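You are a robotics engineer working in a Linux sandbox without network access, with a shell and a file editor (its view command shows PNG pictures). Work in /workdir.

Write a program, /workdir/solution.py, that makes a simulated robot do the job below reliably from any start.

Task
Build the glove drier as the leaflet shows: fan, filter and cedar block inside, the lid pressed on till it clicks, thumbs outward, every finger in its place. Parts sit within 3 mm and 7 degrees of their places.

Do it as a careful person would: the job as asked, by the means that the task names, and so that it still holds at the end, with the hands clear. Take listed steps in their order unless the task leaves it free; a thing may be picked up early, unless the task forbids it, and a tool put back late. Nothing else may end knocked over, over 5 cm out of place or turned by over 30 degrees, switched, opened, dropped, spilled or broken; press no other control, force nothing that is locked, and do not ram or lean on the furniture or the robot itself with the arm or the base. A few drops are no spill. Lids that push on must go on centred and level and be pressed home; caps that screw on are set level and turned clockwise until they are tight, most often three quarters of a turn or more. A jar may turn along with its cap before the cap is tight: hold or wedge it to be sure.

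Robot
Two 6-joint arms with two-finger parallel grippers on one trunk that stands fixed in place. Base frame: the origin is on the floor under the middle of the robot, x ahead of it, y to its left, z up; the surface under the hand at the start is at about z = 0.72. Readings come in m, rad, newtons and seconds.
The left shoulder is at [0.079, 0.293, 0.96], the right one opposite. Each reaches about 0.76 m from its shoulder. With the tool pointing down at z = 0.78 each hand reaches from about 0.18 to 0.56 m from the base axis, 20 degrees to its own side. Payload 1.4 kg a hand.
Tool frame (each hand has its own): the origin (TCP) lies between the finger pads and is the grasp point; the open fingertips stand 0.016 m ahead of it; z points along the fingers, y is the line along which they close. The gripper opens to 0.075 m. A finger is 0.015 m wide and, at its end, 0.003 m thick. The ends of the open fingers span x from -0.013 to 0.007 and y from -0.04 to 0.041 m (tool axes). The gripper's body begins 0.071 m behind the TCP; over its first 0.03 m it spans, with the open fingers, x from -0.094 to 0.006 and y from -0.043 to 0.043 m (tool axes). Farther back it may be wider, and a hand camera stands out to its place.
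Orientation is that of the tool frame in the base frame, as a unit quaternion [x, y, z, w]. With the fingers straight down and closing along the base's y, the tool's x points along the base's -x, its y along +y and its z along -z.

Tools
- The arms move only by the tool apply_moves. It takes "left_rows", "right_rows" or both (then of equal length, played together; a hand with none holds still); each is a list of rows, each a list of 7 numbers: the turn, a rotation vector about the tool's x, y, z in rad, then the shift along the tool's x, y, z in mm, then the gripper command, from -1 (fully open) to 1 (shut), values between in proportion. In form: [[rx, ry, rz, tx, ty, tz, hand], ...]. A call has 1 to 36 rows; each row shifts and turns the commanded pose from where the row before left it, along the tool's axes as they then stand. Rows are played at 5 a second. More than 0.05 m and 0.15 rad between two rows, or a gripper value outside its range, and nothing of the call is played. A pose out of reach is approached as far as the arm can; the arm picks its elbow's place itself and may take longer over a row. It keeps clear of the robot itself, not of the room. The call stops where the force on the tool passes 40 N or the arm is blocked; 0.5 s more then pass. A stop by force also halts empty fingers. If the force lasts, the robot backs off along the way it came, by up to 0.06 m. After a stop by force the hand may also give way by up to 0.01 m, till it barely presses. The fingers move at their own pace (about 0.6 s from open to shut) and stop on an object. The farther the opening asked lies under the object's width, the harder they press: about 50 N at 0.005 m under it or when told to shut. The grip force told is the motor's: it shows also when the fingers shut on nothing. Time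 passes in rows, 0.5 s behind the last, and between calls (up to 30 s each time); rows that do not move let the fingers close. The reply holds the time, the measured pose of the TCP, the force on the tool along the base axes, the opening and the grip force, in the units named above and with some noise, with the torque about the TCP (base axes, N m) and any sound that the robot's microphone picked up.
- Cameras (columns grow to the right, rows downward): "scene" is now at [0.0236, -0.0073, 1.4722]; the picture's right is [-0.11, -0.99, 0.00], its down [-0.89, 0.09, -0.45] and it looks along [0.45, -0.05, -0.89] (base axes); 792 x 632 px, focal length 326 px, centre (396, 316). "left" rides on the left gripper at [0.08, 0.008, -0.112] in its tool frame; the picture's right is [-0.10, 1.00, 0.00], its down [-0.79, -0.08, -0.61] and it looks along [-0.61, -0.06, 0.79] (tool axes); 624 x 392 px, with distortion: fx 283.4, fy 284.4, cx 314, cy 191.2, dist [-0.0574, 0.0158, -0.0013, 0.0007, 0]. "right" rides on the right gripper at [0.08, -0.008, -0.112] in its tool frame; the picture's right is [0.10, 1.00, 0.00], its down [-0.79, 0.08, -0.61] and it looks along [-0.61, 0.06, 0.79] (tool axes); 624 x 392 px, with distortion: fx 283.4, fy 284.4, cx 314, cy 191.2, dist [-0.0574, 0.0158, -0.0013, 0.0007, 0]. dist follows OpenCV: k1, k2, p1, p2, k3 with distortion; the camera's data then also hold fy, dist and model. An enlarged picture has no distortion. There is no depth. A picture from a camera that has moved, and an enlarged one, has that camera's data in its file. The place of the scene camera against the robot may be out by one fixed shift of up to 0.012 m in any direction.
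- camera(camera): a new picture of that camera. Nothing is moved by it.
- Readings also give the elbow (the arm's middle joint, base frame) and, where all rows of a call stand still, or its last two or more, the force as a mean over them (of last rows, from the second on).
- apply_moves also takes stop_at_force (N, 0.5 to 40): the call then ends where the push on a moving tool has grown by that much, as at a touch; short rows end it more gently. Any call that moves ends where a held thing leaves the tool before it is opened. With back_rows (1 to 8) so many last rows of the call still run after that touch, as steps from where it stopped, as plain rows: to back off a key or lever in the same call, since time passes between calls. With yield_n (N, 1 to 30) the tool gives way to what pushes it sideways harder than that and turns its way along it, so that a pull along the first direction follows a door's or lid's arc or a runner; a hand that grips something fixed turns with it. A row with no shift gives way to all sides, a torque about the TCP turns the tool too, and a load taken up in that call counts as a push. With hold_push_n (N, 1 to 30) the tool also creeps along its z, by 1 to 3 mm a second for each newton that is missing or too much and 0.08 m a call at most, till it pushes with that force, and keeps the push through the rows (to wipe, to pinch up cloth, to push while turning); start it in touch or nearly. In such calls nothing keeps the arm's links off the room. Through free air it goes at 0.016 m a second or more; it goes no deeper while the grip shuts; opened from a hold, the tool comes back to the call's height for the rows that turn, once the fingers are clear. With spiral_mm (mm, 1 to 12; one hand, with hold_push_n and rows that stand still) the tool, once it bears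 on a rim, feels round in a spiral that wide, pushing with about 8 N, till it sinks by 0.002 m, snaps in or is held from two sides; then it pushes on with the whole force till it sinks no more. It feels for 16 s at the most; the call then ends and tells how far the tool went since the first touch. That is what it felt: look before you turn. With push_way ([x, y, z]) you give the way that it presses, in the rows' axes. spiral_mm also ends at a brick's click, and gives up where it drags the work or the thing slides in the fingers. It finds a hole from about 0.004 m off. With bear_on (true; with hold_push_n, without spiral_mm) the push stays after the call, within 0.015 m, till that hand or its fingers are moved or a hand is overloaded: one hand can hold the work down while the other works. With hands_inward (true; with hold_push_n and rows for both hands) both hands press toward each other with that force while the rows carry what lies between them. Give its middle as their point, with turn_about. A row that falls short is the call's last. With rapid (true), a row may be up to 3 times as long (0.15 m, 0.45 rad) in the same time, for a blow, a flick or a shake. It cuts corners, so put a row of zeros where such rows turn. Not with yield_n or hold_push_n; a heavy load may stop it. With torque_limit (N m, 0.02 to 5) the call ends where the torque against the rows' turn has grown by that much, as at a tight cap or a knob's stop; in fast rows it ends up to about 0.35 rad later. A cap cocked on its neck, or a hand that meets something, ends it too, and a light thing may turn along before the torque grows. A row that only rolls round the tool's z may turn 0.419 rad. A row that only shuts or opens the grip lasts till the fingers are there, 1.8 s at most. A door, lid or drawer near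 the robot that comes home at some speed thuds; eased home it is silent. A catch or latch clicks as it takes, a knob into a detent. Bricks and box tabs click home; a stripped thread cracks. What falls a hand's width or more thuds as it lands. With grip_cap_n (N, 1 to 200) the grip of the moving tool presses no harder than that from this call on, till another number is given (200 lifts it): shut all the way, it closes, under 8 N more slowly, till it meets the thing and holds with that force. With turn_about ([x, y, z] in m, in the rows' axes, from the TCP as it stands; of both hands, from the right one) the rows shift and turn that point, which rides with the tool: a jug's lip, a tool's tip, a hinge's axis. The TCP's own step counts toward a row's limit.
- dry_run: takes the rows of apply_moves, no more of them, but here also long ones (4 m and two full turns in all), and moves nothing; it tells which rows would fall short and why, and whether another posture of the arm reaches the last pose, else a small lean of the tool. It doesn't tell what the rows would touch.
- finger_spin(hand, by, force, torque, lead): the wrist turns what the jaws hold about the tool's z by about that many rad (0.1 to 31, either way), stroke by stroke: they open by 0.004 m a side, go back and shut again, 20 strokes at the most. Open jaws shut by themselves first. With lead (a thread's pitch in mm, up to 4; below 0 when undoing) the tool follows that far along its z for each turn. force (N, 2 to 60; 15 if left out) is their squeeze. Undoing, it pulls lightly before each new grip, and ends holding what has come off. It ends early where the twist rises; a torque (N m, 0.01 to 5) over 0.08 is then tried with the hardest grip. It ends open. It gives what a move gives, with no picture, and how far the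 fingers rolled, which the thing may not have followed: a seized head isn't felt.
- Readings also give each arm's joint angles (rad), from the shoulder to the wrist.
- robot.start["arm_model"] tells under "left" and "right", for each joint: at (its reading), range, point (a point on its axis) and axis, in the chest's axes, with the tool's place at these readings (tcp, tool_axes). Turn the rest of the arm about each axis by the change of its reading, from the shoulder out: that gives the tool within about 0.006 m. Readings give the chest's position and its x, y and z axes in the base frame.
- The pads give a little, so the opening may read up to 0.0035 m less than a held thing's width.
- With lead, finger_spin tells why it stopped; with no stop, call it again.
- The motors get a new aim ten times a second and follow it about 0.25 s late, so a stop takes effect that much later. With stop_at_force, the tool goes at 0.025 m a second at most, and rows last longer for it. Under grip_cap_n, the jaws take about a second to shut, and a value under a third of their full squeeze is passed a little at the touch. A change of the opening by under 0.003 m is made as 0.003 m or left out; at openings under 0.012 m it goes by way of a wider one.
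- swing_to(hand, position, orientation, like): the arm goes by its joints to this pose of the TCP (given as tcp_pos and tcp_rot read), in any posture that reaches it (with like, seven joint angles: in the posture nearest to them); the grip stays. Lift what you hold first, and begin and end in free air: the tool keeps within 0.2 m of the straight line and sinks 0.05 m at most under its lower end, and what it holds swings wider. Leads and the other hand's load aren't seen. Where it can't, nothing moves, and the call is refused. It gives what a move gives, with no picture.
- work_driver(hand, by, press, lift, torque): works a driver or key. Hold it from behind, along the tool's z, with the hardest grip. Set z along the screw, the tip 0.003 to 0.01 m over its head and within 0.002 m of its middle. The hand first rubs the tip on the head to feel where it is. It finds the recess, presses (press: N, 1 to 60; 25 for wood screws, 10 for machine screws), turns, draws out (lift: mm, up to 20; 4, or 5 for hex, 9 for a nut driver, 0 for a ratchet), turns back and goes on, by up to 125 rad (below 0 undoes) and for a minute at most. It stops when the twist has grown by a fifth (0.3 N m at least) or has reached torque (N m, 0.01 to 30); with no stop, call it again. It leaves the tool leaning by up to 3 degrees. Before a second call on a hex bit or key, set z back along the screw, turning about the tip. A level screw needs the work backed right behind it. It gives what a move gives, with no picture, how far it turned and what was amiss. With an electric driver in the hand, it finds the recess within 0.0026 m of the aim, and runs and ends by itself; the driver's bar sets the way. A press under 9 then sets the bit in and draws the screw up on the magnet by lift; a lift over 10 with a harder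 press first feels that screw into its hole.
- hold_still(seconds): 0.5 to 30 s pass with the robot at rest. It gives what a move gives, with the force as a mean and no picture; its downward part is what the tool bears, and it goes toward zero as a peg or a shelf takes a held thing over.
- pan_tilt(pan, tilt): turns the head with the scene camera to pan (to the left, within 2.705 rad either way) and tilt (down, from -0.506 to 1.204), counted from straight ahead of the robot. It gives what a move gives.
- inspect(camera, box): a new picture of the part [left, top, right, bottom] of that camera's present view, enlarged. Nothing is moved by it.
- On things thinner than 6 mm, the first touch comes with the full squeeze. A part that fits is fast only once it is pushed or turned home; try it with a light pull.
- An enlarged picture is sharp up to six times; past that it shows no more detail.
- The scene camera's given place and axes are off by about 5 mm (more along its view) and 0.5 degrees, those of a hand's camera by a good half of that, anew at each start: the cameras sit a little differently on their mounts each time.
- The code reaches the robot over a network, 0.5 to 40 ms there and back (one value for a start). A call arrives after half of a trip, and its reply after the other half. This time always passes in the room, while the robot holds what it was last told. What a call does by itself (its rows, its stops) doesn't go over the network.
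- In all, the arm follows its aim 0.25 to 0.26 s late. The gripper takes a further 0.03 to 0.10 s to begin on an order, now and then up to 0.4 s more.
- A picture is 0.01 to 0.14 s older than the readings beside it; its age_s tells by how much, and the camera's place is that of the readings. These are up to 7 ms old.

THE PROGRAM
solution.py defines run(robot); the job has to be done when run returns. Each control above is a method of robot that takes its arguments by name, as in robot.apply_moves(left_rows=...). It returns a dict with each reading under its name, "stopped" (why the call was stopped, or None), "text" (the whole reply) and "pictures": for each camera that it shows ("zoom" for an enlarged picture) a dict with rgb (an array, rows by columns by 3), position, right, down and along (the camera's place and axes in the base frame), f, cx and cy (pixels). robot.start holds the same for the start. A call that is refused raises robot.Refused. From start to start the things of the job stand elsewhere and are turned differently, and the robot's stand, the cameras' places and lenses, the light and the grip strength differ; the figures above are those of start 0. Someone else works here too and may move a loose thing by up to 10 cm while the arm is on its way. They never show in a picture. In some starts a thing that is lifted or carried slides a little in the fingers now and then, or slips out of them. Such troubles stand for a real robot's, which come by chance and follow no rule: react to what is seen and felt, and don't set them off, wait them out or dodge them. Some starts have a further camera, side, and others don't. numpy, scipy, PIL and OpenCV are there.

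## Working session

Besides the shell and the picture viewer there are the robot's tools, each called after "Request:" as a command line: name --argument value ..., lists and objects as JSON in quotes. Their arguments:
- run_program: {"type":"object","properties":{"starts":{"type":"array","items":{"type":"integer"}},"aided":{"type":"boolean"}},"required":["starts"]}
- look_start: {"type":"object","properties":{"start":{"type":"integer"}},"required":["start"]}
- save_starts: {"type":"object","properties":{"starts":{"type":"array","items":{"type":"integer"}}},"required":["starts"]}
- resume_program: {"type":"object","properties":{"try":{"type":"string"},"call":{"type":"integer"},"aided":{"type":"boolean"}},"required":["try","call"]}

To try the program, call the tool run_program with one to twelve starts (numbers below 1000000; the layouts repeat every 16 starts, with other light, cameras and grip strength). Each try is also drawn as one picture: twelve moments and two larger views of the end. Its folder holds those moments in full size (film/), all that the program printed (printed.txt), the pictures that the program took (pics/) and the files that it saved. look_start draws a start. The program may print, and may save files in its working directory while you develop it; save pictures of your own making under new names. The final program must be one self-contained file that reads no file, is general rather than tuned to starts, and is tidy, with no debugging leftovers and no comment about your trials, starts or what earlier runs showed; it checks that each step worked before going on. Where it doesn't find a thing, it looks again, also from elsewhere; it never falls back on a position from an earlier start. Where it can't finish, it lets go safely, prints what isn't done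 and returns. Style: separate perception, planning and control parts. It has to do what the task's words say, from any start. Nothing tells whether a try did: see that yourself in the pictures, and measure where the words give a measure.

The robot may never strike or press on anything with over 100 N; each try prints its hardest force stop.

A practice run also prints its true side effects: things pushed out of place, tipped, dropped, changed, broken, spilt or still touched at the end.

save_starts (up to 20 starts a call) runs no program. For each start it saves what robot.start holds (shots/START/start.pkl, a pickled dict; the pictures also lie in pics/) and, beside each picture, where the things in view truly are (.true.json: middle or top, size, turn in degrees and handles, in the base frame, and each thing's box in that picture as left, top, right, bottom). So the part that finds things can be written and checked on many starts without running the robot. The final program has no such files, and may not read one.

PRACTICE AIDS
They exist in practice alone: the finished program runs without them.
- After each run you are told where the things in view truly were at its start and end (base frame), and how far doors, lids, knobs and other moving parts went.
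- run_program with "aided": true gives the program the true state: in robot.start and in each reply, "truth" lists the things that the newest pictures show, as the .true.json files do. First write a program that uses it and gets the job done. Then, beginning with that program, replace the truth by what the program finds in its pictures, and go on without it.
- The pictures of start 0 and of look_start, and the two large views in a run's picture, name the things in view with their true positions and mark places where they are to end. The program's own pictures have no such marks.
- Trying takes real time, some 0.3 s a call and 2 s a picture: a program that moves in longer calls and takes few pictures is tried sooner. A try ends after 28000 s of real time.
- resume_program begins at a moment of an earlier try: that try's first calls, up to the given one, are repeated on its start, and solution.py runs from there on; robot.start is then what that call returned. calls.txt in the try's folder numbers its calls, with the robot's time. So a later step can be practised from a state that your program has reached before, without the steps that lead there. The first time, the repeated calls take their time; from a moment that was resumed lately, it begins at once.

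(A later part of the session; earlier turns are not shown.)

```bash
cd /workdir; sed -n 1,262p src/b_models.py
```

```text
# ======================================================================================
# Models: the parts, their surroundings and the gripper (sizes in mm)
# ======================================================================================

WHITE, GREY, BLACK = (228, 228, 226), (175, 175, 178), (46, 46, 48)
WOOD, FELT = (192, 164, 117), (75, 99, 80)
MAT_THICKNESS = 9 * MM
OPEN = 75 * MM


def peg(radius, low, high, at=(0, 0)):
    return lathe([(radius, low), (radius, high - 1), (radius - 1, high)], at, 16)


def spigot(x, y, low, high, at=(0, 0)):
    return np.r_[box(x, y, (low, high - 1.2)), box(x - 1.2, y - 1.2, (high - 1.2, high))] + (*at, 0)


def mat_shape():
    solids = [Solid(box((-230.3, 110), 440.3, (-9, -.1)), WOOD), Solid(box((-226.2, 105.8), 436.2, (-1, 0)), FELT)]
    for side in (1, -1):
        solids += [Solid(peg(4, 0, 10, (55, side * y)), WOOD) for y in range(195, 400, 50)]
        solids.append(Solid(spigot(8.6, 14.6, 0, 12.2, (-45, side * 300)), WOOD))
    solids += [Solid(box((-165, -125), (y - 3, y + 3), (0, 8.2)), WOOD) for y in (-362.4, -378)]
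    return Shape(solids, 3 * MM)


def base_shape():
    solids = [Solid(box(51, 136, (0, 8)), WHITE, traced=False), Solid(lathe([(19, 8), (19, 12.2)], sides=32), BLACK),
              Solid(peg(2.6, 12.2, 34.3), (120, 120, 120))]
    for s in (1, -1):
        solids += [Solid(box((s * 50.8, s * 55), 140, (0, 46)), WHITE, .6),
                   Solid(box(55, (s * 135.8, s * 140), (0, 46)), WHITE, .6),
                   Solid(box(18.5, (88 + s * 25.6, 88 + s * 28.5), (8, 16)), WHITE)]
        for t in (1, -1):
            solids += [Solid(box((t * 15.6, t * 18.5), (88 + s * 12.2, 88 + s * 25.6), (8, 16)), WHITE),
                       Solid(box((t * 43, t * 50.8), (-80 + s * 4.3, -80 + s * 8.5), (8, 35.3)), WHITE)]
    return Shape(solids, 2 * MM)


def lid_shape():
    solids = [Solid(box(55, 140, (0, 4)), GREY, .6), Solid(box(50.5, 135.5, (-7, 0)), GREY, traced=False),
              Solid(lathe([(14, 4), (14, 22.4), (12.2, 24.2)], sides=32), WHITE)]
    for y in (72, -72):
        solids += [Solid(spigot(9, 15, 4, 22, (0, y)), (150, 150, 153)),
                   Solid(box(4.9, (y - 10.9, y + 10.9), (21, 22.05)), BLACK, paint=True)]
    return Shape(solids, 2 * MM)


def wrist_shape():
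    return Shape([Solid(box(15, 22, (0, 40.2)), BLACK, 4.7), Solid(spigot(9, 15, 40.2, 58), (66, 66, 68))])


def palm_shape():
    foot = box(14, 21.8, (0, 5.4))
    solids = [Solid(np.r_[foot, box(14, 48, (31, 61))], WHITE, .6),
              Solid(np.r_[foot, box(14, (21.8, 75.2), (29.7, 37))], WHITE, .6),
              Solid(peg(4.4, 37, 54, (0, 64.2)), WHITE)]
    return Shape(solids + [Solid(peg(4.4, 61, 78, (0, y)), WHITE) for y in (-36, -12, 12, 36)])


def filter_shape():
    mesh = [Solid(box(46.9, (s * 3, s * 4.05), (3.6, 26.4)), (205, 205, 208), paint=True) for s in (1, -1)]
    return Shape([Solid(box(50.5, 4, (0, 30)), (45, 125, 200), .5)] + mesh)


def fan_shape():
    return Shape([Solid(lathe([(28, 0), (28, 24)], sides=48), BLACK),
                  Solid(lathe([(22, 23), (22, 24.05)], sides=32), (22, 22, 22), paint=True)])


def tube_shape(radius, height, colour):
    dome = [(radius * np.cos(a), height - radius * (1 - np.sin(a))) for a in np.radians([0, 18, 36, 54, 72, 86])]
    rings = [Solid(lathe([(radius + .05, z - .5), (radius + .05, z + .5)]), (25, 25, 25), paint=True)
             for z in np.arange(25, height - radius, 9)]
    return Shape([Solid(lathe([(radius, 0)] + dome), colour)] + rings)


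def finger_shape(side):
    """A finger in the tool's axes, with its pad at y = 0."""
    def cut(z, back, front, inner, outer):
        return box((back, front), (side * inner, side * outer), (z, z))

    tip, waist, root = cut(15.4, -5.7, 6.5, 0, 2.8), cut(-12, -29, 7.4, .8, 7.1), cut(-54, -62, 8.8, 2.7, 23)
    heel = np.r_[root, cut(-66, -90, 8, 2.7, 24), cut(-49, -90, -62, 2.7, 22), cut(-38, -60, -50, 2.7, 17)]
    return Shape([Solid(np.r_[tip, waist], BLACK), Solid(np.r_[waist, root], BLACK), Solid(heel, BLACK, traced=False)], MM)


def block(x, y, z, colour=BLACK):
    """A box that only hides things or stands in the way."""
    return Shape([Solid(box(x, y, z), colour, traced=False)])


FINGERS = [finger_shape(1), finger_shape(-1)]
GRIPPER = Shape([Solid(points, BLACK, traced=False) for points in (
    box((-94, 8), 45, (-92, -66)), lathe([(31, -170), (31, -92)], (-44, 0), 12), box((-96, -70), 20, (-122, -92)))])
CAMERA_MOUNT = Shape([Solid(np.r_[box((66, 104), 24, (-136, -98)), box((-20, 0), 14, (-135, -110))], BLACK, traced=False)])
CAMERA = Shape([Solid(points, BLACK, traced=False) for points in (
    box(13, 13, (-26, -1)), np.r_[box(6, 5, 5) + (0, 0, -13), box(6, 5, 5) + (0, 83, 51)])])
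LIMBS = {1: block(45, 45, (0, 300)), 2: block((-45, 285), 45, (-20, 105)), 3: block(42, 42, (-110, 30))}
PLATE = Shape([Solid(box((-300, 154), 407, (885, 893)), (70, 70, 70))])
TRUNK = Shape([Solid(box((-300, 157), 412, (865, 897)), BLACK, traced=False),
               Solid(box((-300, 140), 407, (0, 850)), BLACK, traced=False)])


class Grasp:
    """Where the tool stands in a part's axes, how wide the part is there and what speaks against it.

    A `rough` one leaves it open how the part comes to sit in the fingers.
    """

    def __init__(self, T, width, cost, rough=False):
        self.T, self.width, self.cost, self.rough = T, width, cost, rough


FINGERTIP = box((-5.7, 6.5), 0, (15.4, 15.4))


def grasps_across(axis, width, spots, angles, cost=0., down=-Z, bite=None):
    """Grasps that close along `axis` on the spots, coming in at the given angles from the direction `down`.

    With `bite`, the fingers take hold by their very tips, which go only so far past the spot in that direction.
    """
    grasps = []
    for spot, angle, sign in itertools.product(spots, angles, (1, -1)):
        y, z = axis * sign, rot(axis * angle * DEG) @ down
        R, tcp = np.c_[np.cross(y, z), y, z], np.array(spot, float)
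        if bite is not None:
            tcp -= z * 10
            tcp += down * (bite - ((tcp - spot + FINGERTIP @ R.T) @ down).max())
        grasps.append(Grasp(pose(R, tcp * MM), width * MM, cost))
    return grasps


def grasps_on_corners(axis, width, middle, corners, cost, bite):
    """Fingertip grasps from all round the corners of a box's section, which are given from its middle."""
    return [grasp for corner in corners
            for grasp in grasps_across(axis, width, [np.add(middle, corner)], leans(55, 5), cost, -unit(np.sign(corner)), bite)]


def leans(most, step=7.5):
    return np.arange(-most, most + 1, step)


class Kind:
    """A sort of part.

    `order` turns about its z leave it as it was. It can rest with any of `ups` pointing upward.
    Its `makeshifts` are further grasps for when it is lying down or hard to get at.
    Over the last `sinks` mm it is guided into its seat, where it is pushed with the first of the `forces` that will do.
    """

    def __init__(self, name, shape, hue, order, ups, grasps=(), makeshifts=(), sinks=0, forces=(5, 10), squeeze=200):
        self.name, self.shape, self.hue, self.ups = name, shape, hue, ups
        self.grasps, self.all_grasps = grasps, [*grasps, *makeshifts]
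        self.sinks, self.forces, self.push, self.squeeze = sinks * MM, forces, forces[0], squeeze
        self.round, self.large = order > 4, shape.reach > .1
        self.symmetries = np.array([turn(Z, 2 * np.pi * k / order) for k in range(order)])
        self.dark_spots = [Shape([Solid(solid.corners / MM, BLACK, traced=False)])
                           for solid in shape.solids if hue == "white" and solid.colour.max() < 90]

    def off_rest(self, up):
        """The angle between a direction in the part's axes and the nearest that is upward when it rests."""
        if self.round:
            up = np.array([norm(up[:2]), 0, up[2]])
        return min(angle_between(up, sign * rest) for rest in self.ups for sign in (1, -1))

    def resting(self, up, yaw, place):
        """The pose with `up` upward, in which the part's middle is over `place` and it rests at that height."""
        R = rot(Z * yaw) @ aligning(up, Z)
        low = (self.shape.corners @ R.T)[:, 2].min()
        return pose(R, np.r_[place[:2] - (R @ self.shape.centre)[:2], place[2] - low])


def tube_kind(name, radius, height, hue, colour):
    grasps = [grasp for depth, cost in ((radius + 10, 0), (radius + 5, .4))
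              for grasp in grasps_across(Y, 2 * radius, [(0, 0, height - depth)], np.arange(0, 91, 7.5), cost)]
    lying = grasps_across(Y, 2 * radius, [(0, 0, height - radius - 9)], leans(60), .5, -X, radius - 2)
    lying += grasps_across(Y, 2 * radius, [(0, 0, height / 2), (0, 0, 12)], leans(60, 15), 1.5, -X, radius - 2)
    return Kind(name, tube_shape(radius, height, colour), hue, 24, [Z, X], grasps, lying, 17, (0, 2, 6))


BASE = Kind("base", base_shape(), "white", 1, [Z])
CEDAR = Kind("cedar block", Shape([Solid(box(15, 25, (0, 24)), (180, 88, 55), 1.2)]), "rust", 2, [Z, X, Y],
             grasps_across(X, 30, [(0, 0, 20)], leans(67.5)) + grasps_across(Y, 50, [(0, 0, 25.5)], leans(67.5), .3),
             grasps_across(X, 30, [(0, 0, 24)], leans(60), 2, bite=10) + grasps_across(Y, 50, [(0, 0, 24)], leans(60), 2, bite=9)
             + grasps_on_corners(X, 30, 12 * Z, [(0, 25, 12), (0, 25, -12)], 3, 15)
             + grasps_on_corners(Y, 50, 12 * Z, [(15, 0, 12), (15, 0, -12)], 3, 15)
             + grasps_on_corners(Z, 24, 12 * Z, [(15, 25, 0), (15, -25, 0)], 3, 15),
             8)
FILTER = Kind("filter", filter_shape(), "blue", 2, [Z, Y, X],
              grasps_across(Y, 8, [(0, 0, 26)], leans(60)),
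              grasps_across(Y, 8, [(22, 0, 30), (40, 0, 30)], leans(60), 4, bite=14)
              + grasps_across(Y, 8, [(50, 0, 15)], leans(45, 15), 4, -X, 20)
              + grasps_across(Z, 30, [(x, 0, 15) for x in (-30, 0, 30)], leans(52.5), 2, -Y, 2.8),
              38)
FAN = Kind("fan", fan_shape(), "black", 24, [Z, X],
           grasps_across(Y, 56, [(0, 0, 20)], np.arange(0, 68, 7.5)),
           grasps_across(Y, 56, [(0, 0, 24)], np.arange(0, 61, 5), 1.5, bite=10)
           + grasps_across(Y, 56, [(0, 0, 4)], np.arange(0, 68, 7.5), .5, Z)
           + grasps_across(Y, 56, [(0, 0, 0)], np.arange(0, 61, 5), 1.5, Z, 10)
           + grasps_across(Y, 56, [(0, 0, 12)], leans(30, 15), 2, -X, 7)
           + grasps_across(Z, 24, [(28, 0, 12)], leans(45, 15), 2, -X, 14),
           22, squeeze=25)
LID = Kind("lid", lid_shape(), "white", 2, [Z],
           [grasp for k in range(12) for grasp in grasps_across(rot(Z * k * 15 * DEG) @ Y, 28, [(0, 0, 22.5)], leans(30))],
           (), 6, (30,))
WRIST_TUBE = Kind("wrist tube", wrist_shape(), "black", 2, [Z, X, Y],
                  grasps_across(X, 30, [(0, 0, 32)], leans(67.5)) + grasps_across(Y, 44, [(0, 0, 32)], leans(67.5), .1),
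                  grasps_across(X, 18, [(0, 0, 58)], leans(60), 2, bite=13)
                  + grasps_across(Y, 30, [(0, 0, 58)], leans(60), 2, bite=13)
                  + grasps_across(Y, 44, [(0, 0, 26)], leans(60, 15), 1, -X, 7)
                  + grasps_across(X, 30, [(0, 0, 26)], leans(60, 15), 1, -Y, 5),
                  18, (8, 16, 27))
PALM = Kind("palm", palm_shape(), "white", 1, [Z, X, -X],
            grasps_across(X, 28, [(0, 0, 53)], leans(67.5)),
            grasps_across(X, 28, [(0, -30, 61), (0, 30, 61)], leans(60), 3, bite=20)
            + grasps_across(Y, 32.8, [(0, 0, 78)], leans(45), 2, bite=13)
            + [grasp for up in (X, -X)
               for grasp in grasps_across(Y, 32.8, [(0, 0, 71)], leans(60), 2, -up, 8)
               + grasps_across(Y, 32.8, [(0, 0, 75)], leans(45, 5), 4, -up, 4.5)
               + grasps_across(Z, 61, [30.5 * Z + 14 * up], leans(45), 3, -up, 10.5)],
            18, (8, 16, 27))
THUMB = tube_kind("thumb", 9, 48, "rust", (235, 120, 40))
LITTLE = tube_kind("little finger", 7.5, 50, "yellow", (232, 200, 50))
MEDIUM = tube_kind("medium finger", 8, 64, "teal", (35, 160, 160))
LONG = tube_kind("long finger", 8, 75, "purple", (125, 70, 175))


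class Part(Frame):
    """A thing of some kind. One found in pictures has a `merit` from 0 to 1, the height of the `floor` that it
    was taken to stand level on, if any, and as `rivals` other poses that the pictures suggest.
    Its `origin` is where it lay flat before it was taken up."""

    def __init__(self, kind, T):
        super().__init__(T, None, kind.shape, kind.name)
        self.kind, self.doubtful = kind, False
        self.merit, self.floor, self.rivals, self.origin = 0., None, [], None

    def skin(self):
        return carry(self.T, self.shape.skin(max(3 * MM, self.shape.reach / 15)))

    def turned_over(self, axis):
        """The pose after half a turn about one of its own axes through its middle."""
        return self.T @ shift(*self.shape.centre) @ turn(axis, np.pi) @ shift(*-self.shape.centre)

    def keep_spin(self, before):
        """Take back a round part's turn about its own axis since it stood at `before`: no picture tells it."""
        if self.kind.round:
            self.local = pose(aligning(before[:3, 2], self.local[:3, 2]) @ before[:3, :3], self.local[:3, 3])


class Seat:
    """A place in the drier for one part of a kind, given in the axes of the part that holds it."""

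    def __init__(self, name, kind, holder=None, at=(0, 0, 0), yaw=0):
        self.name, self.kind, self.holder = name, kind, holder
        self.local = pose(rot(Z * yaw), np.array(at) * MM)
        self.part, self.presses, self.clicked = None, 0, False

    @property
    def T(self):
```

```bash
cd /workdir; cat dev/pic.py; cat dev/v.py; awk '/== right ring finger/{f=1} f' runs/038_start119/log.txt | cut -c1-170 | sed -n 91,125p; grep -n "medium" runs/038_start119/log.txt | head -12 | cut -c1-200
```

```text
# pictures of an unlogged run by call number: pic.py RUN W cols calls...
import sys,os,glob,subprocess
run='/workdir/runs/'+sys.argv[1]; n=0; m={}
for l in open(run+'/calls.txt'):
    w=l.split()
    if w[3]=='inspect': m[int(w[0])]=n; n+=1
nums=sorted(int(os.path.basename(f).split('_')[0]) for f in glob.glob(run+'/pics/*zoom.png'))
subprocess.run(['python','/workdir/dev/v.py','/tmp/o.jpg',sys.argv[2],sys.argv[3]]+[f'{run}/pics/{nums[m[int(c)]]:03d}_zoom.png' for c in sys.argv[4:]])
import sys,cv2,numpy as np
# v.py out.jpg width cols files...
fs=sys.argv[4:]; W=int(sys.argv[2]); cols=int(sys.argv[3]); ims=[]
for f in fs:
    im=cv2.imread(f); k=W/cols/im.shape[1]; im=cv2.resize(im,None,fx=k,fy=k,interpolation=cv2.INTER_AREA); cv2.putText(im,f.split('/')[-1][:-4],(3,14),0,.5,(0,255,255),1); ims.append(im)
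H=max(i.shape[0] for i in ims); w=max(i.shape[1] for i in ims); ims=[np.pad(i,((0,H-i.shape[0]),(0,w-i.shape[1]),(0,0))) for i in ims]; ims+=[ims[0]*0]*(-len(ims)%cols)
cv2.imwrite(sys.argv[1],np.vstack([np.hstack(ims[k:k+cols]) for k in range(0,len(ims),cols)]))
   [205] tool 0.4/0.0 ag 0.82 0.35/320 d 0.5/0.3 p[2.0 1.1 13.0] r[0.8 -1.4 0.0] e-t[-0.2 10.6 -24.8] y118.0 t179
   [206] tool 0.1/0.1 ag 0.86 0.61/320 d 0.8/0.5  e-t[0.0 11.8 -16.0] y118.0 t180
   seated [0.6 0.7 0.5]
  confirms medium finger True 0.5 1.0
  confirms medium finger True 0.47 1.0
== right index finger t=1800 medium finger@[390.7 484.6 730.2] left z[-1.0 0.0 0.3] y[0.0 1.0 0.0] STOP[306.1 20.2 737.0][1.0 0.0 0.0] cpu 15
   [207] tool 0.9/0.1 ag 0.81 0.77/320 d 1.4/1.1  e-t[1.8 12.0 0.6] y-176.0 t90
   [208] tool 0.8/0.1 ag 0.78 0.72/320 d 0.2/1.6  e-t[1.7 12.2 1.4] y-176.0 t90
   [209] tool 0.8/0.1 ag 0.69 0.56/278 d 1.0/0.2  e-t[1.2 12.2 -1.3] y-176.0 t90
   [210] tool 0.6/0.1 ag 0.60 0.48/274 d 1.0/1.8 p[22.2 -1.1 1.8] r[0.3 -2.0 0.1] e-t[-0.7 12.3 0.1] y-30.0 t90
   [211] tool 0.4/0.1 ag 0.70 0.68/320 d 1.7/0.2  e-t[-0.3 12.2 0.2] y-30.0 t90
== right index finger t=1846 medium finger@[289.7 -5.8 737.2] right z[-0.9 0.0 -0.4] y[0.0 1.0 0.0]  cpu 1
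   [212] tool 2.0/0.2 ag 0.67 0.70/320 d 0.7/0.3  e-t[-0.6 11.6 0.3] y-30.0 t90
   [213] tool 0.5/0.1 ag 0.63 0.69/320 d 0.1/0.0  e-t[-0.5 11.7 0.3] y-30.0 t90
   [214] tool 0.8/0.1 ag 0.68 0.77/252 d 0.7/0.6  e-t[0.0 10.8 -0.1] y-30.0 t90
   [215] tool 0.9/0.1 ag 0.80 0.85/262 d 0.6/0.7 p[0.3 -1.0 29.4] r[0.2 -0.2 -0.3] e-t[-0.7 11.2 0.1] y-146.0 t0
   [216] tool 0.5/0.1 ag 0.79 0.87/258 d 0.2/0.1 p[-0.9 0.3 22.3] r[-0.0 0.3 0.0] e-t[-0.8 10.8 -0.2] y-145.0 t1
   [217] tool 0.2/0.1 ag 0.78 0.76/264 d 0.1/0.2 p[0.5 0.2 5.6] r[0.2 -1.6 2.1] e-t[-1.3 11.7 -0.0] y-145.0 t1
   [218] tool 0.3/0.1 ag 0.81 0.93/320 d 0.5/0.4  e-t[-1.3 10.8 0.1] y-147.0 t0
   seated [0.3 1.1 0.4]
  confirms medium finger False 0.0 1.0
!! t=1891 the medium finger isn't where it was
  TRUE medium finger tube [34.9 -176.3 54.0] rel [-437.0 -188.0 -674.5] tilt 90
  over
   [219] tool 1.0/0.2 ag 0.79
  closer [539.9 -48.9 739.0] ->
   [220] tool 1.5/0.2 ag 0.79
  closer [569.5 -109.0 739.0] ->
   [221] tool 2.0/0.1 ag 0.76
  closer [540.5 71.1 739.0] ->
   [222] tool 0.5/0.3 ag 0.77
  closer [539.4 -138.9 739.0] ->
   [223] tool 0.7/0.1 ag 0.84
  closer [571.0 161.0 739.0] ->
   [224] tool 0.7/0.2 ag 0.80
14:  closer [598.4 2.6 752.0] medium finger -> medium finger 0.67 [608.9 2.5 736.4] tilt 100 e-t[-2.1 10.5 -0.6] y-82.0 t76
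16:  closer [391.0 482.0 728.0] medium finger -> medium finger? 0.64 [391.4 481.8 728.0] tilt 90 e-t[3.4 8.8 0.0] y-176.0 t90
20:  closer [391.4 481.8 728.0] medium finger -> medium finger 0.64 [390.7 484.6 730.2] tilt 91 e-t[2.7 11.6 2.2] y-176.0 t90
21:  confirms medium finger True 0.49 1.0
28:  confirms medium finger True 0.49 1.0
29:== cedar block t=223 medium finger@[608.9 2.5 736.4] left z[-0.9 0.0 -0.4] y[0.0 1.0 0.0] STOP[327.3 240.1 737.0][1.0 0.0 0.0] cpu 20
35:  confirms medium finger True 0.49 1.0
46:  confirms medium finger True 0.49 1.0
60:  confirms medium finger True 0.49 1.0
72:  confirms medium finger True 0.49 1.0
95:  confirms medium finger True 0.5 1.0
107:  confirms medium finger True 0.5 1.0
```

```bash
cd /workdir; cat src/e2_survey.py; cat src/e3_looks.py
```

```text
# ======================================================================================
# Perception: finding parts by their colours and silhouettes
# ======================================================================================

PLAIN = ("white", "black")


def hue_masks(view, world):
    """For each hue of the job, the pixels that show it, after a white balance on the mat and the table."""
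    pixels = np.stack(np.meshgrid(*[np.linspace(2, n - 3, 40) for n in view.size]), -1)
    _, expected, which = cast_rays(view.frame.T[:3, 3], view.rays(pixels).reshape(-1, 3), world.bodies())
    ratios = (expected / (view.colours(pixels).reshape(-1, 3) + 1))[(which == 0) | (which == 1)]
    gain = np.median(ratios, 0) if len(ratios) > 20 else np.ones(3)
    on_mat = cv2.dilate(view.paint(np.zeros(view.size[::-1], np.uint8), world.mat.shape, world.mat.T), np.ones((7, 7))) > 0
    hue, sat, value = cv2.split(cv2.cvtColor((view.image * gain).astype(np.float32), cv2.COLOR_RGB2HSV))

    def band(low, high, least_sat, least_value=22):
        return ((hue - low) % 360 < high - low) & (sat > least_sat) & (value > least_value)

    rules = {"rust": band(-10, 26, .47, 30) | band(26, 38, .7, 170), "yellow": band(39, 64, .6, 45) | band(34, 39, .8, 35),
             "teal": band(162, 193, .35) | band(140, 162, .52, 40) | band(110, 162, .25) & ~on_mat,
             "blue": band(193, 232, .35, 30), "purple": band(240, 320, .3),
             "ground": band(85, 155, .17, 38) & (sat < .45) | band(26, 58, .3, 70) | band(26, 58, .25, 130),
             "white": (value > 85) & (sat < .3), "black": (value <= 85) & (sat < .3) | (value < 32)}
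    masks, taken = {}, np.zeros(hue.shape, bool)
    for name, rule in rules.items():
        masks[name], taken = rule & ~taken, rule | taken
    return masks


def opened(mask, size):
    kernel = cv2.getStructuringElement(cv2.MORPH_ELLIPSE, (size, size))
    return cv2.morphologyEx(mask.astype(np.uint8), cv2.MORPH_OPEN, kernel)


def look_alikes(part, hue):
    """The part, or its dark spots, as far as their pixels may pass for a hue."""
    if hue == "black" and part.kind.hue == "white":
        return [Frame(part.T, None, shape) for shape in part.kind.dark_spots]
    return [part] if hue in (*PLAIN, part.kind.hue) else []


def shifted(before, now):
    """Those of the bodies at two times that have no match at the other."""
    def unmatched(bodies, others):
        return [body for body in bodies if not any(other.shape is body.shape and norm(other.middle - body.middle) < 3 * MM
                                                   and other.T[:3, 2] @ body.T[:3, 2] > .99 for other in others)]

    return unmatched(before, now) + unmatched(now, before)


def attitudes(kind, ups):
    """The ways in which a part of this kind can lie with one of these directions of its own pointing upward."""
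    for up in ups:
        order = len(kind.symmetries) if up[2] == 1 else 1
        for yaw in np.arange(0, 2 * np.pi / order - 1e-6, (5 if kind.large else 15) * DEG):
            yield rot(Z * yaw) @ aligning(up, Z)


def tumbles(kind):
    """Directions in a part's axes, spread over all that may point upward once it has fallen."""
    ups = np.array([up for up in itertools.product((-1, 0, 1), repeat=3) if any(up)], float)
    if len(kind.symmetries) > 1:
        ups = ups[(ups[:, 1] == 0) & (ups[:, 0] >= 0) if kind.round else ups @ (2, 1, 0) >= 0]
    return unit(ups[ups[:, 2] > 0] * (.3, .15, 1) if kind.large else ups)


def distinct(kind, guesses, count, apart):
    """The best few of the guesses (score, attitude, middle) that differ in attitude by at least an angle."""
    def differ(A, B):
        return max(np.trace(A @ S[:3, :3] @ B.T) for S in kind.symmetries) < 1 + 2 * np.cos(apart)

    chosen = []
    for guess in sorted(guesses, key=lambda guess: -guess[0]):
        if len(chosen) < count and guess[0] > 0 and all(differ(guess[1], other[1]) for other in chosen):
            chosen.append(guess)
    return chosen


def best_first(parts):
    return sorted(parts, key=lambda part: -part.merit)


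def best_merit(parts):
    return max([part.merit for part in parts], default=0)


class Survey:
    """The parts that one view shows.

    `hands` are the robot's own bodies, which may hide them. A `witness` is another survey of the
    same state of things, whose picture helps to tell how a part lies. An `earlier` survey by the
    same camera, from a time when no part was missing, tells where something has changed.
    """

    PIXEL = 1.6 * MM

    def __init__(self, world, view, hands, witness=None, earlier=None):
        self.world, self.view, self.eye = world, view, view.frame.T[:3, 3]
        self.hands, self.witness = [body.copy() for body in hands], witness
        self.small = view.shrunk(max(round(view.f * self.PIXEL / (self.eye[2] - .72) / 1.15), 1))
        self.hues = hue_masks(self.small, world)
        self.beyond = cv2.dilate(1 - self._cover([world.table], 1).astype(np.uint8), np.ones((7, 7))) > 0
        self.behind = self.beyond | self._cover(world.clutter, 3)
        self.hidden = self._cover([world.plate], 5) | self._cover(hands, 11)
        self.change, self.stood = (self._change_since(earlier), earlier.stands) if earlier else (None, [])
        self.stands, self._maps = [], {}

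    def _change_since(self, earlier):
        """For each pixel, by how much its colour has changed, below 0 if to a darker one; not a number where hidden."""
        change = cv2.GaussianBlur(self.small.image.astype(np.float32) - earlier.small.image, (0, 0), .7)
        change = np.copysign(np.abs(change).max(2), change.sum(2))
        return np.where(self.hidden | earlier.hidden, np.nan, change)

    def _cover(self, bodies, grow):
        mask = np.zeros(self.small.image.shape[:2], np.uint8)
        for body in bodies:
            self.small.paint(mask, body.shape, body.T)
        return cv2.dilate(mask, np.ones((grow, grow))) > 0

    def outline_clutter(self):
        """Wall off the big things behind the mat, strip by strip: the leaflet leans back, those beside it are low."""
        world, other = self.world, ~self.hues["ground"] & ~self._cover([self.world.plate] + self.world.parts, 5)
        _, labels, stats, _ = cv2.connectedComponentsWithStats(1 - opened(other, 9))
        other = (labels == 0) | (stats[labels, cv2.CC_STAT_AREA] < 400)
        cores, pieces = opened(other & ~self.beyond & ~self.hidden, 45), cv2.connectedComponents(opened(other, 17))[1]
        big = cv2.dilate(cores, np.ones((31, 31))) & np.isin(pieces, pieces[(cores > 0) & (pieces > 0)])
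        big = (cv2.dilate(big, np.ones((5, 5))) & other > 0) & ~self.hidden
        points = self.small.at_height(np.argwhere(big)[:, ::-1], world.mat.T[2, 3] - MAT_THICKNESS)
        x, y, _ = carry(inv(world.mat.T), points).T / MM
        solids = []
        for left in range(-600, 600, 30):
            front = np.min(x[(y > left - 3) & (y < left + 33) & (np.abs(y) < 580) & (x > 115)], initial=330) - 3
            top = (front + 130, 270) if abs(left + 15) < 320 else (front - 8, 62)
            solids.append(Solid(np.r_[box((front, 600), (left, left + 30), (-9, -9)),
                                      box((top[0], 600), (left, left + 30), (top[1], top[1]))], WHITE, traced=False))
        world.clutter = [Frame(None, world.mat, Shape(solids), "things at the back")]
        self.behind = self.beyond | self._cover(world.clutter, 3)

    def sees(self, points):
        """Which of the points are in the picture, with nothing known before them."""
        distance, _, _ = cast_rays(self.eye, unit(points - self.eye), self.world.bodies() + self.hands)
        return self.view.shows(self.view.project(points), 12) & (distance > norm(points - self.eye))

    def _evidence(self, hue, ignoring=None):
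        """A map: 1 where the hue is unaccounted for, -1 where the ground shows, about 0 where nothing can be told."""
        others, plain = [part for part in self.world.parts if part is not ignoring], hue in PLAIN
        key = hue, self.behind.sum(), np.array([part.T for part in others]).tobytes()
        if key not in self._maps:
            evidence = np.where(self.behind & ~self._cover(others, 3) | self.hues["ground"], -1, -.15)
            sign = np.where(self.behind, 0 if plain else .4, 1)
            sign[self._cover([body for part in others for body in look_alikes(part, hue)], 5)] = 0
            if self.change is not None:
                told = ((sign < 1) | self._cover(others, 3)) & np.isfinite(self.change)
                novelty = np.select([self.change > 20, self.change < -20], [1, .5 if hue == "white" else 1], -.15)   # or a shadow
                sign = np.where(told & ~self._cover(shifted(self.stood, others), 5), novelty, sign)
            self._maps = {key: np.where(self.hidden, 0, np.where(self.hues[hue], sign, evidence)).astype(np.float32)}
        return self._maps[key]

    def _slide(self, kind, R, centre, evidence, reach):
        """The best place for a silhouette within `reach` pixels of `centre`, as a guess: (score, attitude, middle)."""
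        T = pose(R, centre - R @ kind.shape.centre)
        pixels = self.small.project(carry(T, kind.shape.corners))
        low, high = np.floor(pixels.min(0)).astype(int), np.ceil(pixels.max(0)).astype(int) + 1
        if (high - low).max() > 600:
            return -np.inf, R, centre
        stamp = np.zeros((high - low)[::-1], np.float32)
        View(stamp, self.small.f, self.small.centre - low, self.view.frame).paint(stamp, kind.shape, T)
        window = cv2.warpAffine(evidence, np.c_[np.eye(2), reach - low], tuple(high - low + 2 * reach), flags=cv2.INTER_NEAREST)
        _, best, _, at = cv2.minMaxLoc(cv2.matchTemplate(window, stamp, cv2.TM_CCORR))
        return best, R, self.small.at_height(self.small.project(centre) + at - reach, centre[2])

    def _tilted(self, kind, guess, evidence):
        """A guess with its attitude improved by small turns."""
        for step in np.array([10, 10, 10, 5]) * DEG:
            turned = [self._slide(kind, rot(axis * step) @ guess[1], guess[2], evidence, 5) for axis in (X, -X, Y, -Y, Z, -Z)]
            guess = max([guess] + turned, key=lambda g: g[0])
        return guess

    def sights(self, part):
        """The part in this picture and in those of the witnesses, each with a camera frame of its own."""
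        near = [body for body in self.world.bodies() if norm(body.middle - part.middle) < body.shape.reach + .15]
        view = self.view.cropped(corners_of(part), 36)
        view.frame = view.frame.copy()
        return [(view, [part], near + self.hands)] + (self.witness.sights(part) if self.witness else [])

    def _fill(self, part):
        """How well the colours within and round the part's silhouette bear it out, and how much of it is in view."""
        evidence = self._evidence(part.kind.hue, part)
        inside = self.small.paint(np.zeros(evidence.shape, np.uint8), part.shape, part.T)
        core = np.argwhere(cv2.erode(inside, np.ones((3, 3))))
        if not len(core):
            return 0., 0.
        ring = cv2.dilate(inside, np.ones((9, 9))) > cv2.dilate(inside, np.ones((5, 5)))
        spill, core = (evidence[ring] == 1).sum() / len(core), core[::len(core) // 400 + 1]
        near = [body for body in self.world.parts if body is not part and norm(body.middle - part.middle) < .25]
        shown = (cast_rays(self.eye, self.small.rays(core[:, ::-1]), [part] + near)[2] < 1) & ~self.hidden[tuple(core.T)]
        values = evidence[tuple(core.T)]
        hits, untold, misses = [(shown & test).mean() for test in (values > 0, values == 0, values == -1)]
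        worth, weight = self.witness._fill(part) if self.witness and untold > .1 else (0, 0)
        fill = (hits + untold * (.7 + weight * (worth - .7))) / max(hits + untold + 2 * (misses + spill), .25 * shown.mean(), .01)
        return fill, shown.mean() * self.view.shows(self.view.project(corners_of(part))).mean()

    def rate(self, part, sights=None):
        """How well the part explains the pictures and how much of it is seen, both from 0 to 1."""
        shares, counts = np.array([Outline(*sight, 150).agreement(1.4)[0] for sight in sights or self.sights(part)]).T
        fill, seen = self._fill(part)
        return shares @ counts / max(counts.sum(), 1) * fill, seen

    def _try(self, kind, T, floor=None, eye=None):
        """A part whose pose is fitted to the edges, starting from T, level on a floor or else freely.

        With the `eye` whose picture suggested that pose, what it can't tell is sought in the other pictures.
        """
        part, free = Part(kind, T), floor is None
        height = 3 * MM if self.witness and free else .1 * MM
        self.world.put_down(part, self.eye if eye is None else eye, floor)
        sights = self.sights(part)
        cameras = [Prior(view.frame, 1.2 * MM, 0) for view, _, _ in sights[1:]]
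        if eye is not None:
            search(sights, Prior(part, .01, .3, aligning(Z, part.middle - eye)),
                   grid(0, 0, (.02, .002), (.42, .07), (.42, .07), 0), 2.5)
        for spreads in ((6, 4, 2.5) if self.witness else (4, 2.5), (2, 1.3)):
            if eye is None:
                self.world.put_down(part, self.eye, floor)
            before = part.local
            fit(sights, [Prior(part, (5 * MM, 5 * MM, height), np.array([free, free, 1]) * 8 * DEG)] + cameras, spreads, 120)
            part.keep_spin(before)
        rating, seen = self.rate(part, sights)
        upright = part.T[2, 2] > .7
        plain = rating > .6 and upright and not free and len(self.world.floors(kind, part.middle)) == 1
        part.doubtful, part.floor = seen < .5 or not (plain or self.witness and rating > .68), floor
        part.merit = rating * min(.65 + seen, 4 * seen, 1) * self.world.in_work_area(part.middle) * self.world.has_room(part)
        part.merit *= 1 - .08 * free - .06 * (not upright) - .1 * (part.T[2, 2] < -.7) - .25 * (not self.world.can_stay(part))
        return part

    def _tipped(self, part):
        """The pose that a part takes if it tips over the mat's edge."""
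        part = Part(part.kind, part.T)
        for _ in range(2):
            self.world.let_tip(part)
            self.world.put_down(part, self.eye)
        return part.T

    def _explain(self, kind, blob):
        """Poses for a part of this kind on a blob of pixels: level ones first, and the wilder ones while none is good."""
        evidence, low, high = self._evidence(kind.hue), blob.min(0), blob.max(0)
        ways = self.small.rays(blob[::len(blob) // 60 + 1])
        distances = np.minimum(cast_rays(self.eye, ways, [self.world.mat, self.world.table] + self.world.parts)[0], 2)
        backdrop = max(np.median(self.eye[2] + distances * ways[:, 2]), self.world.mat.T[2, 3])
        centre = self.small.at_height((low + high) / 2, backdrop + .02)
        size = self.small.f * kind.shape.reach / norm(centre - self.eye)
        if len(blob) < size ** 2 * (.3 if kind.large else .04) or ways[:, 2].mean() > -.3 or not self.world.in_work_area(centre):
            return []
        reach = int(max((high - low).max() / 2 - size / 2, size * .7))

        def guesses(ups):
            return sorted((self._slide(kind, R, centre, evidence, reach) for R in attitudes(kind, ups)), key=lambda g: -g[0])

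        def posed(guess):
            return pose(guess[1], guess[2] - guess[1] @ kind.shape.centre)

        level = guesses(kind.ups)
        level = [guess for guess in level if guess[0] > max(.7 * level[0][0], 0)]
        level = level[:4] + [guess for guess in level[4:] if guess[1][2, 2] > .9][:1]
        tried = [self._try(kind, posed(guess), floor) for guess in level for floor in self.world.floors(kind, guess[2])]
        if len(blob) < .12 * size ** 2:
            return tried
        if best_merit(tried) < .88 and not kind.large:
            astride = [part for part in best_first(tried) if np.ptp(self.world.ground(corners_of(part)))]
            tried += [self._try(kind, self._tipped(part)) for part in astride[:4]]
        if best_merit(tried) < .75 and kind is not BASE:
            rough = distinct(kind, level + guesses(tumbles(kind)), 12, 30 * DEG)
            tilted = distinct(kind, [self._tilted(kind, guess, evidence) for guess in rough], 6, 15 * DEG)
            tried += [self._try(kind, posed(guess)) for guess in tilted + level[:2]]
        if best_merit(tried) < .7 and self.witness:
            tried += [self._try(kind, part.T, eye=self.eye) for part in best_first(tried)[:5]]
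        if 0 < best_merit(tried) < .88 and not kind.large:
            part = best_first(tried)[0]
            poses = [part.turned_over(axis) for axis in ((X, Y, Z) if len(kind.symmetries) == 1 else (X,))]
            tried += [self._try(kind, T, part.floor) for T in poses if T[2, 2] > -.9]
        return tried

    def _follow_up(self, hint, eye):
        """Poses about one that was suggested from another eye, and about its rivals."""
        tried = []
        for part in [hint] + hint.rivals:
            if best_merit(tried) < .75:
                tried += [self._try(part.kind, part.T, part.floor), self._try(part.kind, part.T, eye=eye)]
        return tried

    def _wrong_way_round(self, part):
        """Whether the fan shows its flat face where its dark, open one should be, or the other way round."""
        if part.kind is not FAN:
            return False
        view, _, scene = max(self.sights(part), key=lambda sight: abs(unit(sight[0].frame.T[:3, 3] - part.middle) @ part.T[:3, 2]))
        eye = view.frame.T[:3, 3]
        shows_top = (eye - part.middle) @ part.T[:3, 2] > 0
        rings = carry(part.T, np.array([lathe([(radius, 24 * shows_top)], sides=48) for radius in (25, 19, 15)]) * MM)
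        distances = cast_rays(eye, unit(rings - eye).reshape(-1, 3), scene + [part])[0].reshape(3, -1)
        rim, *inside = view.colours(view.project(rings)).sum(-1)[:, (distances > norm(rings - eye) - 2 * MM).all(0)]
        return len(rim) > 12 and (np.median(np.min(inside, 0) / (rim + 1)) < .6) != shows_top

    def _settle_on(self, tried):
        """The best of the poses tried for a part, with its rivals."""
        part, *others = best_first(tried)
        guesses = distinct(part.kind, [(other.merit, other.T[:3, :3], other) for other in tried], 6, 15 * DEG)
        part.rivals = [other for _, _, other in guesses[1:]]
        if not self.witness and part.merit < .88:
            part.doubtful |= any(other.merit > part.merit - .12 and abs(other.T[2, 2] - part.T[2, 2]) > .3 for other in others)
        # Both ends of the filter and of the cedar block look alike; the top is the end that a toppling thing falls to.
        if part.kind in (FILTER, CEDAR) and (part.T[2, 2] < -.7 or 0 < part.T[2, 2] < .7) or self._wrong_way_round(part):
            part.T = part.turned_over(X)
        return part

    def find(self, wanted, hints=(), least=.33):
        """Add parts of the wanted kinds to the world, one for each time that a kind is listed, best matches first.

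        The `hints` are parts as the witness has suggested them.
        """
        wanted, known = list(wanted), {}
        for hue in ("rust", "yellow", "teal", "purple", "blue", *PLAIN):
            while any(kind.hue == hue for kind in wanted):
                signs = self._evidence(hue) > .45
                joined = cv2.dilate(opened(signs, 3 if hue in PLAIN else 2), np.ones((5, 5)))
                count, labels = cv2.connectedComponents(joined)
                blobs = [cv2.findNonZero(((labels == k) & signs).astype(np.uint8))[:, 0] for k in range(1, count)]
                groups = [[]]
                for kind in dict.fromkeys(kind for kind in wanted if kind.hue == hue):
                    leads = [((kind, blob.tobytes()), self._explain, kind, blob) for blob in blobs]
                    leads += [(hint, self._follow_up, hint, self.witness.eye) for hint in hints if hint.kind is kind]
                    for key, method, *arguments in leads:
                        if key not in known:
                            known[key] = method(*arguments)
                        groups.append(known[key])
                tried = max(groups, key=best_merit)
                if best_merit(tried) < least * (1.3 if hue in PLAIN else 1):
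                    break
                part = self._settle_on(tried)
                self.world.parts.append(part)
                wanted.remove(part.kind)
                known = {key: tried for key, tried in known.items()
                         if all(norm(other.middle - part.middle) > 2 * part.shape.reach for other in tried)}

    def promise(self, points, kinds):
        """For points on the table, how likely it is that a part of these kinds is there without having been found."""
        unexplained = np.max([opened(self._evidence(kind.hue) > .45, 3) for kind in kinds], 0).astype(np.float32)
        nearby = cv2.remap(cv2.blur(unexplained, (17, 17)), self.small.project(points)[None].astype(np.float32), None, 0)[0]
        covered = Obstacles(self.world.parts).gaps(points[:, None], 0., .01) < 0
        return np.where(covered, 0, 1 + 20 * ~self.sees(points) + 300 * nearby)

    def confirms(self, part, earlier):
        """Whether a part is where it is thought to be, for all that this and an earlier view by the same camera show."""
        if self._wrong_way_round(part):
            return False
        inside = self._cover([part], 3) & ~self.hidden & ~earlier.hidden
        change = np.abs(self.small.image[inside].astype(int) - earlier.small.image[inside]).max(1, initial=0)
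        if (change > 30).sum() <= .02 * len(change) and not part.doubtful:
            return True
        rating, seen = self.rate(part)
        return rating > .35 or seen < .3

    def find_in(self, seat):
        """Add the part that sits in a seat, or on its mouth, to the world, if there is one."""
        tried = []
        for gap in np.array([0, .5, 1]) * seat.kind.sinks:
            part = Part(seat.kind, moved(seat.T, gap * Z))
            fit(self.sights(part), [Prior(part, 1.5 * MM, 3 * DEG)], (6, 4, 2, 1.3), 120)
            part.keep_spin(seat.T)
            if self._wrong_way_round(part):
                part.T = part.turned_over(X)
            rating, seen = self.rate(part)
            part.merit, part.doubtful = rating * (seen > .3) * (1 if gap else 1.1), rating < .6
            tried.append(part)
        self.world.parts += [part for part in best_first(tried)[:1] if part.merit > .5]

    def relocate(self, base, holders):
        """Find the drier again, with all that is built into it, if it has been shifted."""
        built, before, found = [part for part in self.world.parts if part.hangs_from(base)], base.T, []
        for seat in holders[1:]:   # what was seen rocking in its seat has settled since
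            seat.part.T = seat.T
        coarse, fine = [(view, built, self.world.bodies() + self.hands) for view in (self.small, self.view)]
        for reach in (0, .02, .12):
            base.T = before
            prior = Prior(base, (.05, .05, 0), (0, 0, .3))
            if reach:
                search([coarse], prior, grid((reach, .004), (reach, .004), 0, 0, 0, (.1 + 3 * reach, .03)))
                fit([coarse], [prior], (4, 3))
            fit([fine], [prior], (3, 2, 1.3), 120)
            shares, counts = np.array(Outline(*fine, 120).agreement()).T
            found.append((shares @ counts / max(counts.sum(), 1) - reach / 2, base.T))
            if shares @ counts > .55 * counts.sum():
                break
        share, base.T = max(found, key=lambda pair: pair[0])
        if share < .25:
            base.T = before
            raise Trouble("the drier can't be made out")
        fit([fine], [seated_prior(seat) for seat in holders], (4, 2.5, 1.3), 120)
# ======================================================================================
# Perception: looking through a hand's camera
# ======================================================================================

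def locate_eye(arm, views):
    """Find where the camera sits on the gripper, from views of the fingers with their openings."""
    sights = []
    for view, width in views:
        fingers = [Frame(shift(0, side * width / 2, 0), arm.tool, shape) for side, shape in zip((1, -1), FINGERS)]
        sights.append((view, fingers, fingers + [arm.body]))
    prior = Prior(arm.eye, 3 * MM, .004, arm.tool.T[:3, :3])
    search(sights, prior, grid((7 * MM, .7 * MM), (7 * MM, .7 * MM), (6 * MM, 1.5 * MM), 0, 0, 0), 1.5)
    fit(sights, [prior], (5, 3, 2, 1.5))


def in_hand_prior(arm, loose=1.):
    """The held part can slide along the pads and turn between them more easily than it can do anything else."""
    place, angle = np.array([1.5 * loose, min(.7 * loose, 1), 1.5 * loose]), np.array([min(loose, 2), 2.5 * loose, min(loose, 2)])
    return Prior(arm.held, place * MM, angle * DEG, arm.tool.T[:3, :3], inv(arm.held.local)[:3, 3])


def seated_prior(seat):
    """The base may slide, and what is built on it may rock a little in its seat."""
    if seat.holder is None:
        return Prior(seat.part, (MM, MM, .1 * MM), (.02 * DEG, .02 * DEG, .4 * DEG))
    prior = Prior(seat.part, .4 * MM, (.1 if seat.kind.large else 1) * DEG, pivot=np.zeros(3))
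    prior.mean = seat.local @ prior.handle
    return prior


def drier_priors(seat):
    """For the part in a seat and those under it."""
    return [seated_prior(seat)] + (drier_priors(seat.holder) if seat.holder else [])


def refind_load(arm, sights, others, leeway):
    """Search for the held part in the fingers, where it may have slid or turned, unless it is about where it was.

    The less `leeway` it is thought to have had since it was last seen, the better another pose has to fit.
    """
    part, before, toll = arm.held, arm.held.local, .07 * 1.5 * MM / leeway
    sights, downhill, found = [(view, [part], scene) for view, _, scene in sights], unit(-arm.tool.T[2, :3] * [1, 0, 1]), []

    def attempt(start, toll, reach=0., swing=0.):
        part.local = start
        prior = in_hand_prior(arm, max(reach / (2 * MM), 2 if toll else 1))
        if reach:
            search(sights[::2], prior, grid((reach, 1.5 * MM), 0, (reach, 1.5 * MM), 0, (swing, 3 * DEG), 0), 2.5)
        fit(sights, [prior], (6, 3, 1.5), 120)
        part.keep_spin(before)
        seen, sought = support(sights)
        pinched = part.shape.distance(carry(inv(part.local), box(3 * MM, 0, (-5 * MM, 13 * MM)))).min() < 3 * MM
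        if not found or pinched and others.gaps(carry(arm.tool.T, arm.load())[None], 0., 0.)[0] > -3 * MM:
            found.append((seen / max(sought, .8 * found[0][2] if found else 1) - toll, part.local if toll else before, sought))
        return max(found, key=lambda entry: entry[0])[:2]

    merit, best = attempt(before, 0)
    for slide in np.r_[-9:-4:4.5, 4.5:32:4.5] * MM if merit < .9 - 2 * toll else ():
        merit, best = attempt(shift(*downhill * slide) @ before, toll + abs(slide))
    for reach, swing, enough in ((12 * MM, 15 * DEG, .8), (24 * MM, 48 * DEG, .65)):
        if merit < enough:
            merit, best = attempt(best, toll + 3 * reach, reach, swing)
    part.local = best


def look(world, arm, focus=None, priors=(), head=None, unheeded=None):
    """Fit the tool's pose, and the frames of the priors, to new pictures, and teach the arm's calibration.

    The points of `focus` are also seen enlarged, by the hand's camera and by the `head`. The edges of the `unheeded`
    part and of all in it are left out. Gives, for each other body, the share of its edges that were found and their number.
    """
    free, wide = [prior.frame for prior in priors], arm.picture()
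    scene = world.bodies() + arm.hand()
    traced = [world.mat] + [part for part in world.parts if part in free or not (part.doubtful or part.hangs_from(unheeded))]
    sights, priors = [(wide, traced, scene)], list(priors)
    if focus is not None:
        sights.append((arm.picture(focus), traced, scene))
    if head:
        sights.append((head.picture(focus), traced, scene + arm.limbs))
        priors.append(Prior(sights[-1][0].frame, .8 * MM, .02 * DEG))
    if arm.held in free:
        load = priors[free.index(arm.held)]
        refind_load(arm, sights, Obstacles(world.in_the_way(but=arm.held)), load.sigma[0])
        load.mean = arm.held.local @ load.handle
    spins = {part: part.local for part in free if part in world.parts}
    tool = Prior.from_covariance(arm.tool, arm.model.covariance())
    doubt = tool.sigma[3:].max() + tool.sigma[:3].max() / .25
    if doubt > .02:
        reach, eye = min(2.5 * doubt, .16), Prior(arm.tool, .01, doubt, arm.eye.T[:3, :3], arm.eye.local[:3, 3])
        search([(wide, [body for body in traced if body is not arm.held], scene)], eye,
               grid(0, 0, 0, (reach, .012), (reach, .012), (reach * .7, .03)), 3.)
        fit(sights[:1], [tool], (6, 6, 5), 100)
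    fit(sights[:1], [tool, *priors], (5, 3), 100)
    covariance = fit(sights, [tool, *priors], (5, 3, 2, 1.3), 160)
    for part, before in spins.items():
        part.keep_spin(before)
    found = np.array([Outline(*sight, 160).agreement(1.3 * np.sqrt(sight[0].f / wide.f)) for sight in sights[:2]])
    counts = found[..., 1].sum(0)
    shares = found.prod(-1).sum(0) / np.maximum(counts, 1)
    if shares @ counts > .5 * counts.sum():
        arm.model.learn(arm.tool.T, covariance[:6, :6])
    arm.tool.T = arm.model.pose(arm.q)
    return dict(zip(traced, zip(shares, counts)))
```

```bash
cd /workdir; sed -n 1,34p runs/038_start119/log.txt | cut -c1-200; ls runs/038_start119/ov | head -24 | tr '\n' ' '
```

```text
   [1] tool 12.1/0.8 ag 0.86
   [2] tool 1.0/0.4 ag 0.88
   [3] tool 0.7/0.7 ag 0.89
   [4] tool 1.1/0.2 ag 0.89
   [5] tool 6.8/2.1 ag 0.88
   [6] tool 2.3/0.8 ag 0.87
   [7] tool 4.0/0.4 ag 0.89
   [8] tool 0.5/0.3 ag 0.91
   [9] tool 1.4/0.2 ag 0.80
  closer [212.6 303.3 730.3] thumb -> thumb 0.74 [212.8 303.5 729.0] tilt 90 e-t[0.8 12.5 0.0] y86.0 t90
   [10] tool 2.6/0.3 ag 0.81
  closer [588.0 41.0 745.0] little finger -> little finger 0.86 [588.4 41.2 745.0] tilt 0 e-t[0.4 11.2 -0.0] y150.0 t0
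   [11] tool 1.7/0.2 ag 0.86
  closer [598.4 2.6 752.0] medium finger -> medium finger 0.67 [608.9 2.5 736.4] tilt 100 e-t[-2.1 10.5 -0.6] y-82.0 t76
   [12] tool 0.6/0.3 ag 0.83
  closer [391.0 482.0 728.0] medium finger -> medium finger? 0.64 [391.4 481.8 728.0] tilt 90 e-t[3.4 8.8 0.0] y-176.0 t90
   [13] tool 1.1/0.2 ag 0.83
  closer [420.4 -425.8 768.1] palm -> palm 0.92 [420.5 -426.2 768.0] tilt 0 e-t[-2.5 10.8 -0.0] y-88.0 t0
   [14] tool 0.5/0.3 ag 0.83
  closer [391.4 481.8 728.0] medium finger -> medium finger 0.64 [390.7 484.6 730.2] tilt 91 e-t[2.7 11.6 2.2] y-176.0 t90
  confirms medium finger True 0.49 1.0
== cedar block t=158 little finger@[588.4 41.2 745.0] left z[-0.5 0.0 -0.9] y[-0.0 -1.0 -0.0] STOP[392.2 392.0 729.0][0.0 0.0 1.0] cpu 14
   [15] tool 0.7/0.2 ag 0.71 0.90/266 d 0.5/0.0  e-t[0.8 10.9 0.1] y150.0 t0
   [16] tool 0.2/0.1 ag 0.69 0.89/266 d 0.2/0.0  e-t[0.7 10.9 0.2] y150.0 t0
   [17] tool 0.9/0.2 ag 0.65 0.58/220 d 1.5/1.6  e-t[0.5 10.7 0.0] y150.0 t1
   [18] tool 0.7/0.3 ag 0.69 0.72/220 d 0.5/1.5 p[0.6 2.6 20.2] r[2.0 -0.1 -0.2] e-t[1.8 10.7 0.2] y105.0 t1
   [19] tool 1.3/0.3 ag 0.76 0.88/292 d 1.0/0.4  e-t[1.6 12.2 0.7] y105.0 t0
  confirms medium finger True 0.49 1.0
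== cedar block t=223 medium finger@[608.9 2.5 736.4] left z[-0.9 0.0 -0.4] y[0.0 1.0 0.0] STOP[327.3 240.1 737.0][1.0 0.0 0.0] cpu 20
   [20] tool 1.1/0.2 ag 0.74 0.81/320 d 1.7/3.3  e-t[-2.8 10.7 -1.1] y-82.0 t76
   [21] tool 1.2/0.1 ag 0.74 0.77/210 d 0.2/0.3  e-t[-3.0 10.5 -1.0] y-82.0 t76
   [22] tool 0.6/0.1 ag 0.63 0.51/258 d 0.6/0.3  e-t[-2.7 9.9 -1.3] y-81.0 t76
   [23] tool 1.3/0.3 ag 0.75 0.64/264 d 0.4/2.5 p[20.5 2.1 -2.4] r[0.8 -2.1 0.3] e-t[0.1 10.3 -1.7] y-28.0 t88
   [24] tool 0.5/0.1 ag 0.74 0.57/320 d 2.1/0.5  e-t[-1.0 9.1 0.1] y-30.0 t90
001.jpg 002.jpg 003.jpg 004.jpg 005.jpg 006.jpg 007.jpg 008.jpg 009.jpg 009c.jpg 009c.pkl 010.jpg 010c.jpg 010c.pkl 011.jpg 011c.jpg 011c.pkl 012.jpg 012c.jpg 012c.pkl 013.jpg 013c.jpg 013c.pkl 014.jpg 
```

```bash
cd /workdir/runs/038_start119/ov; python3 /workdir/dev/v.py /tmp/o.jpg 1300 1 021.jpg 143.jpg 146.jpg 216.jpg
```

```text
(no output)
```

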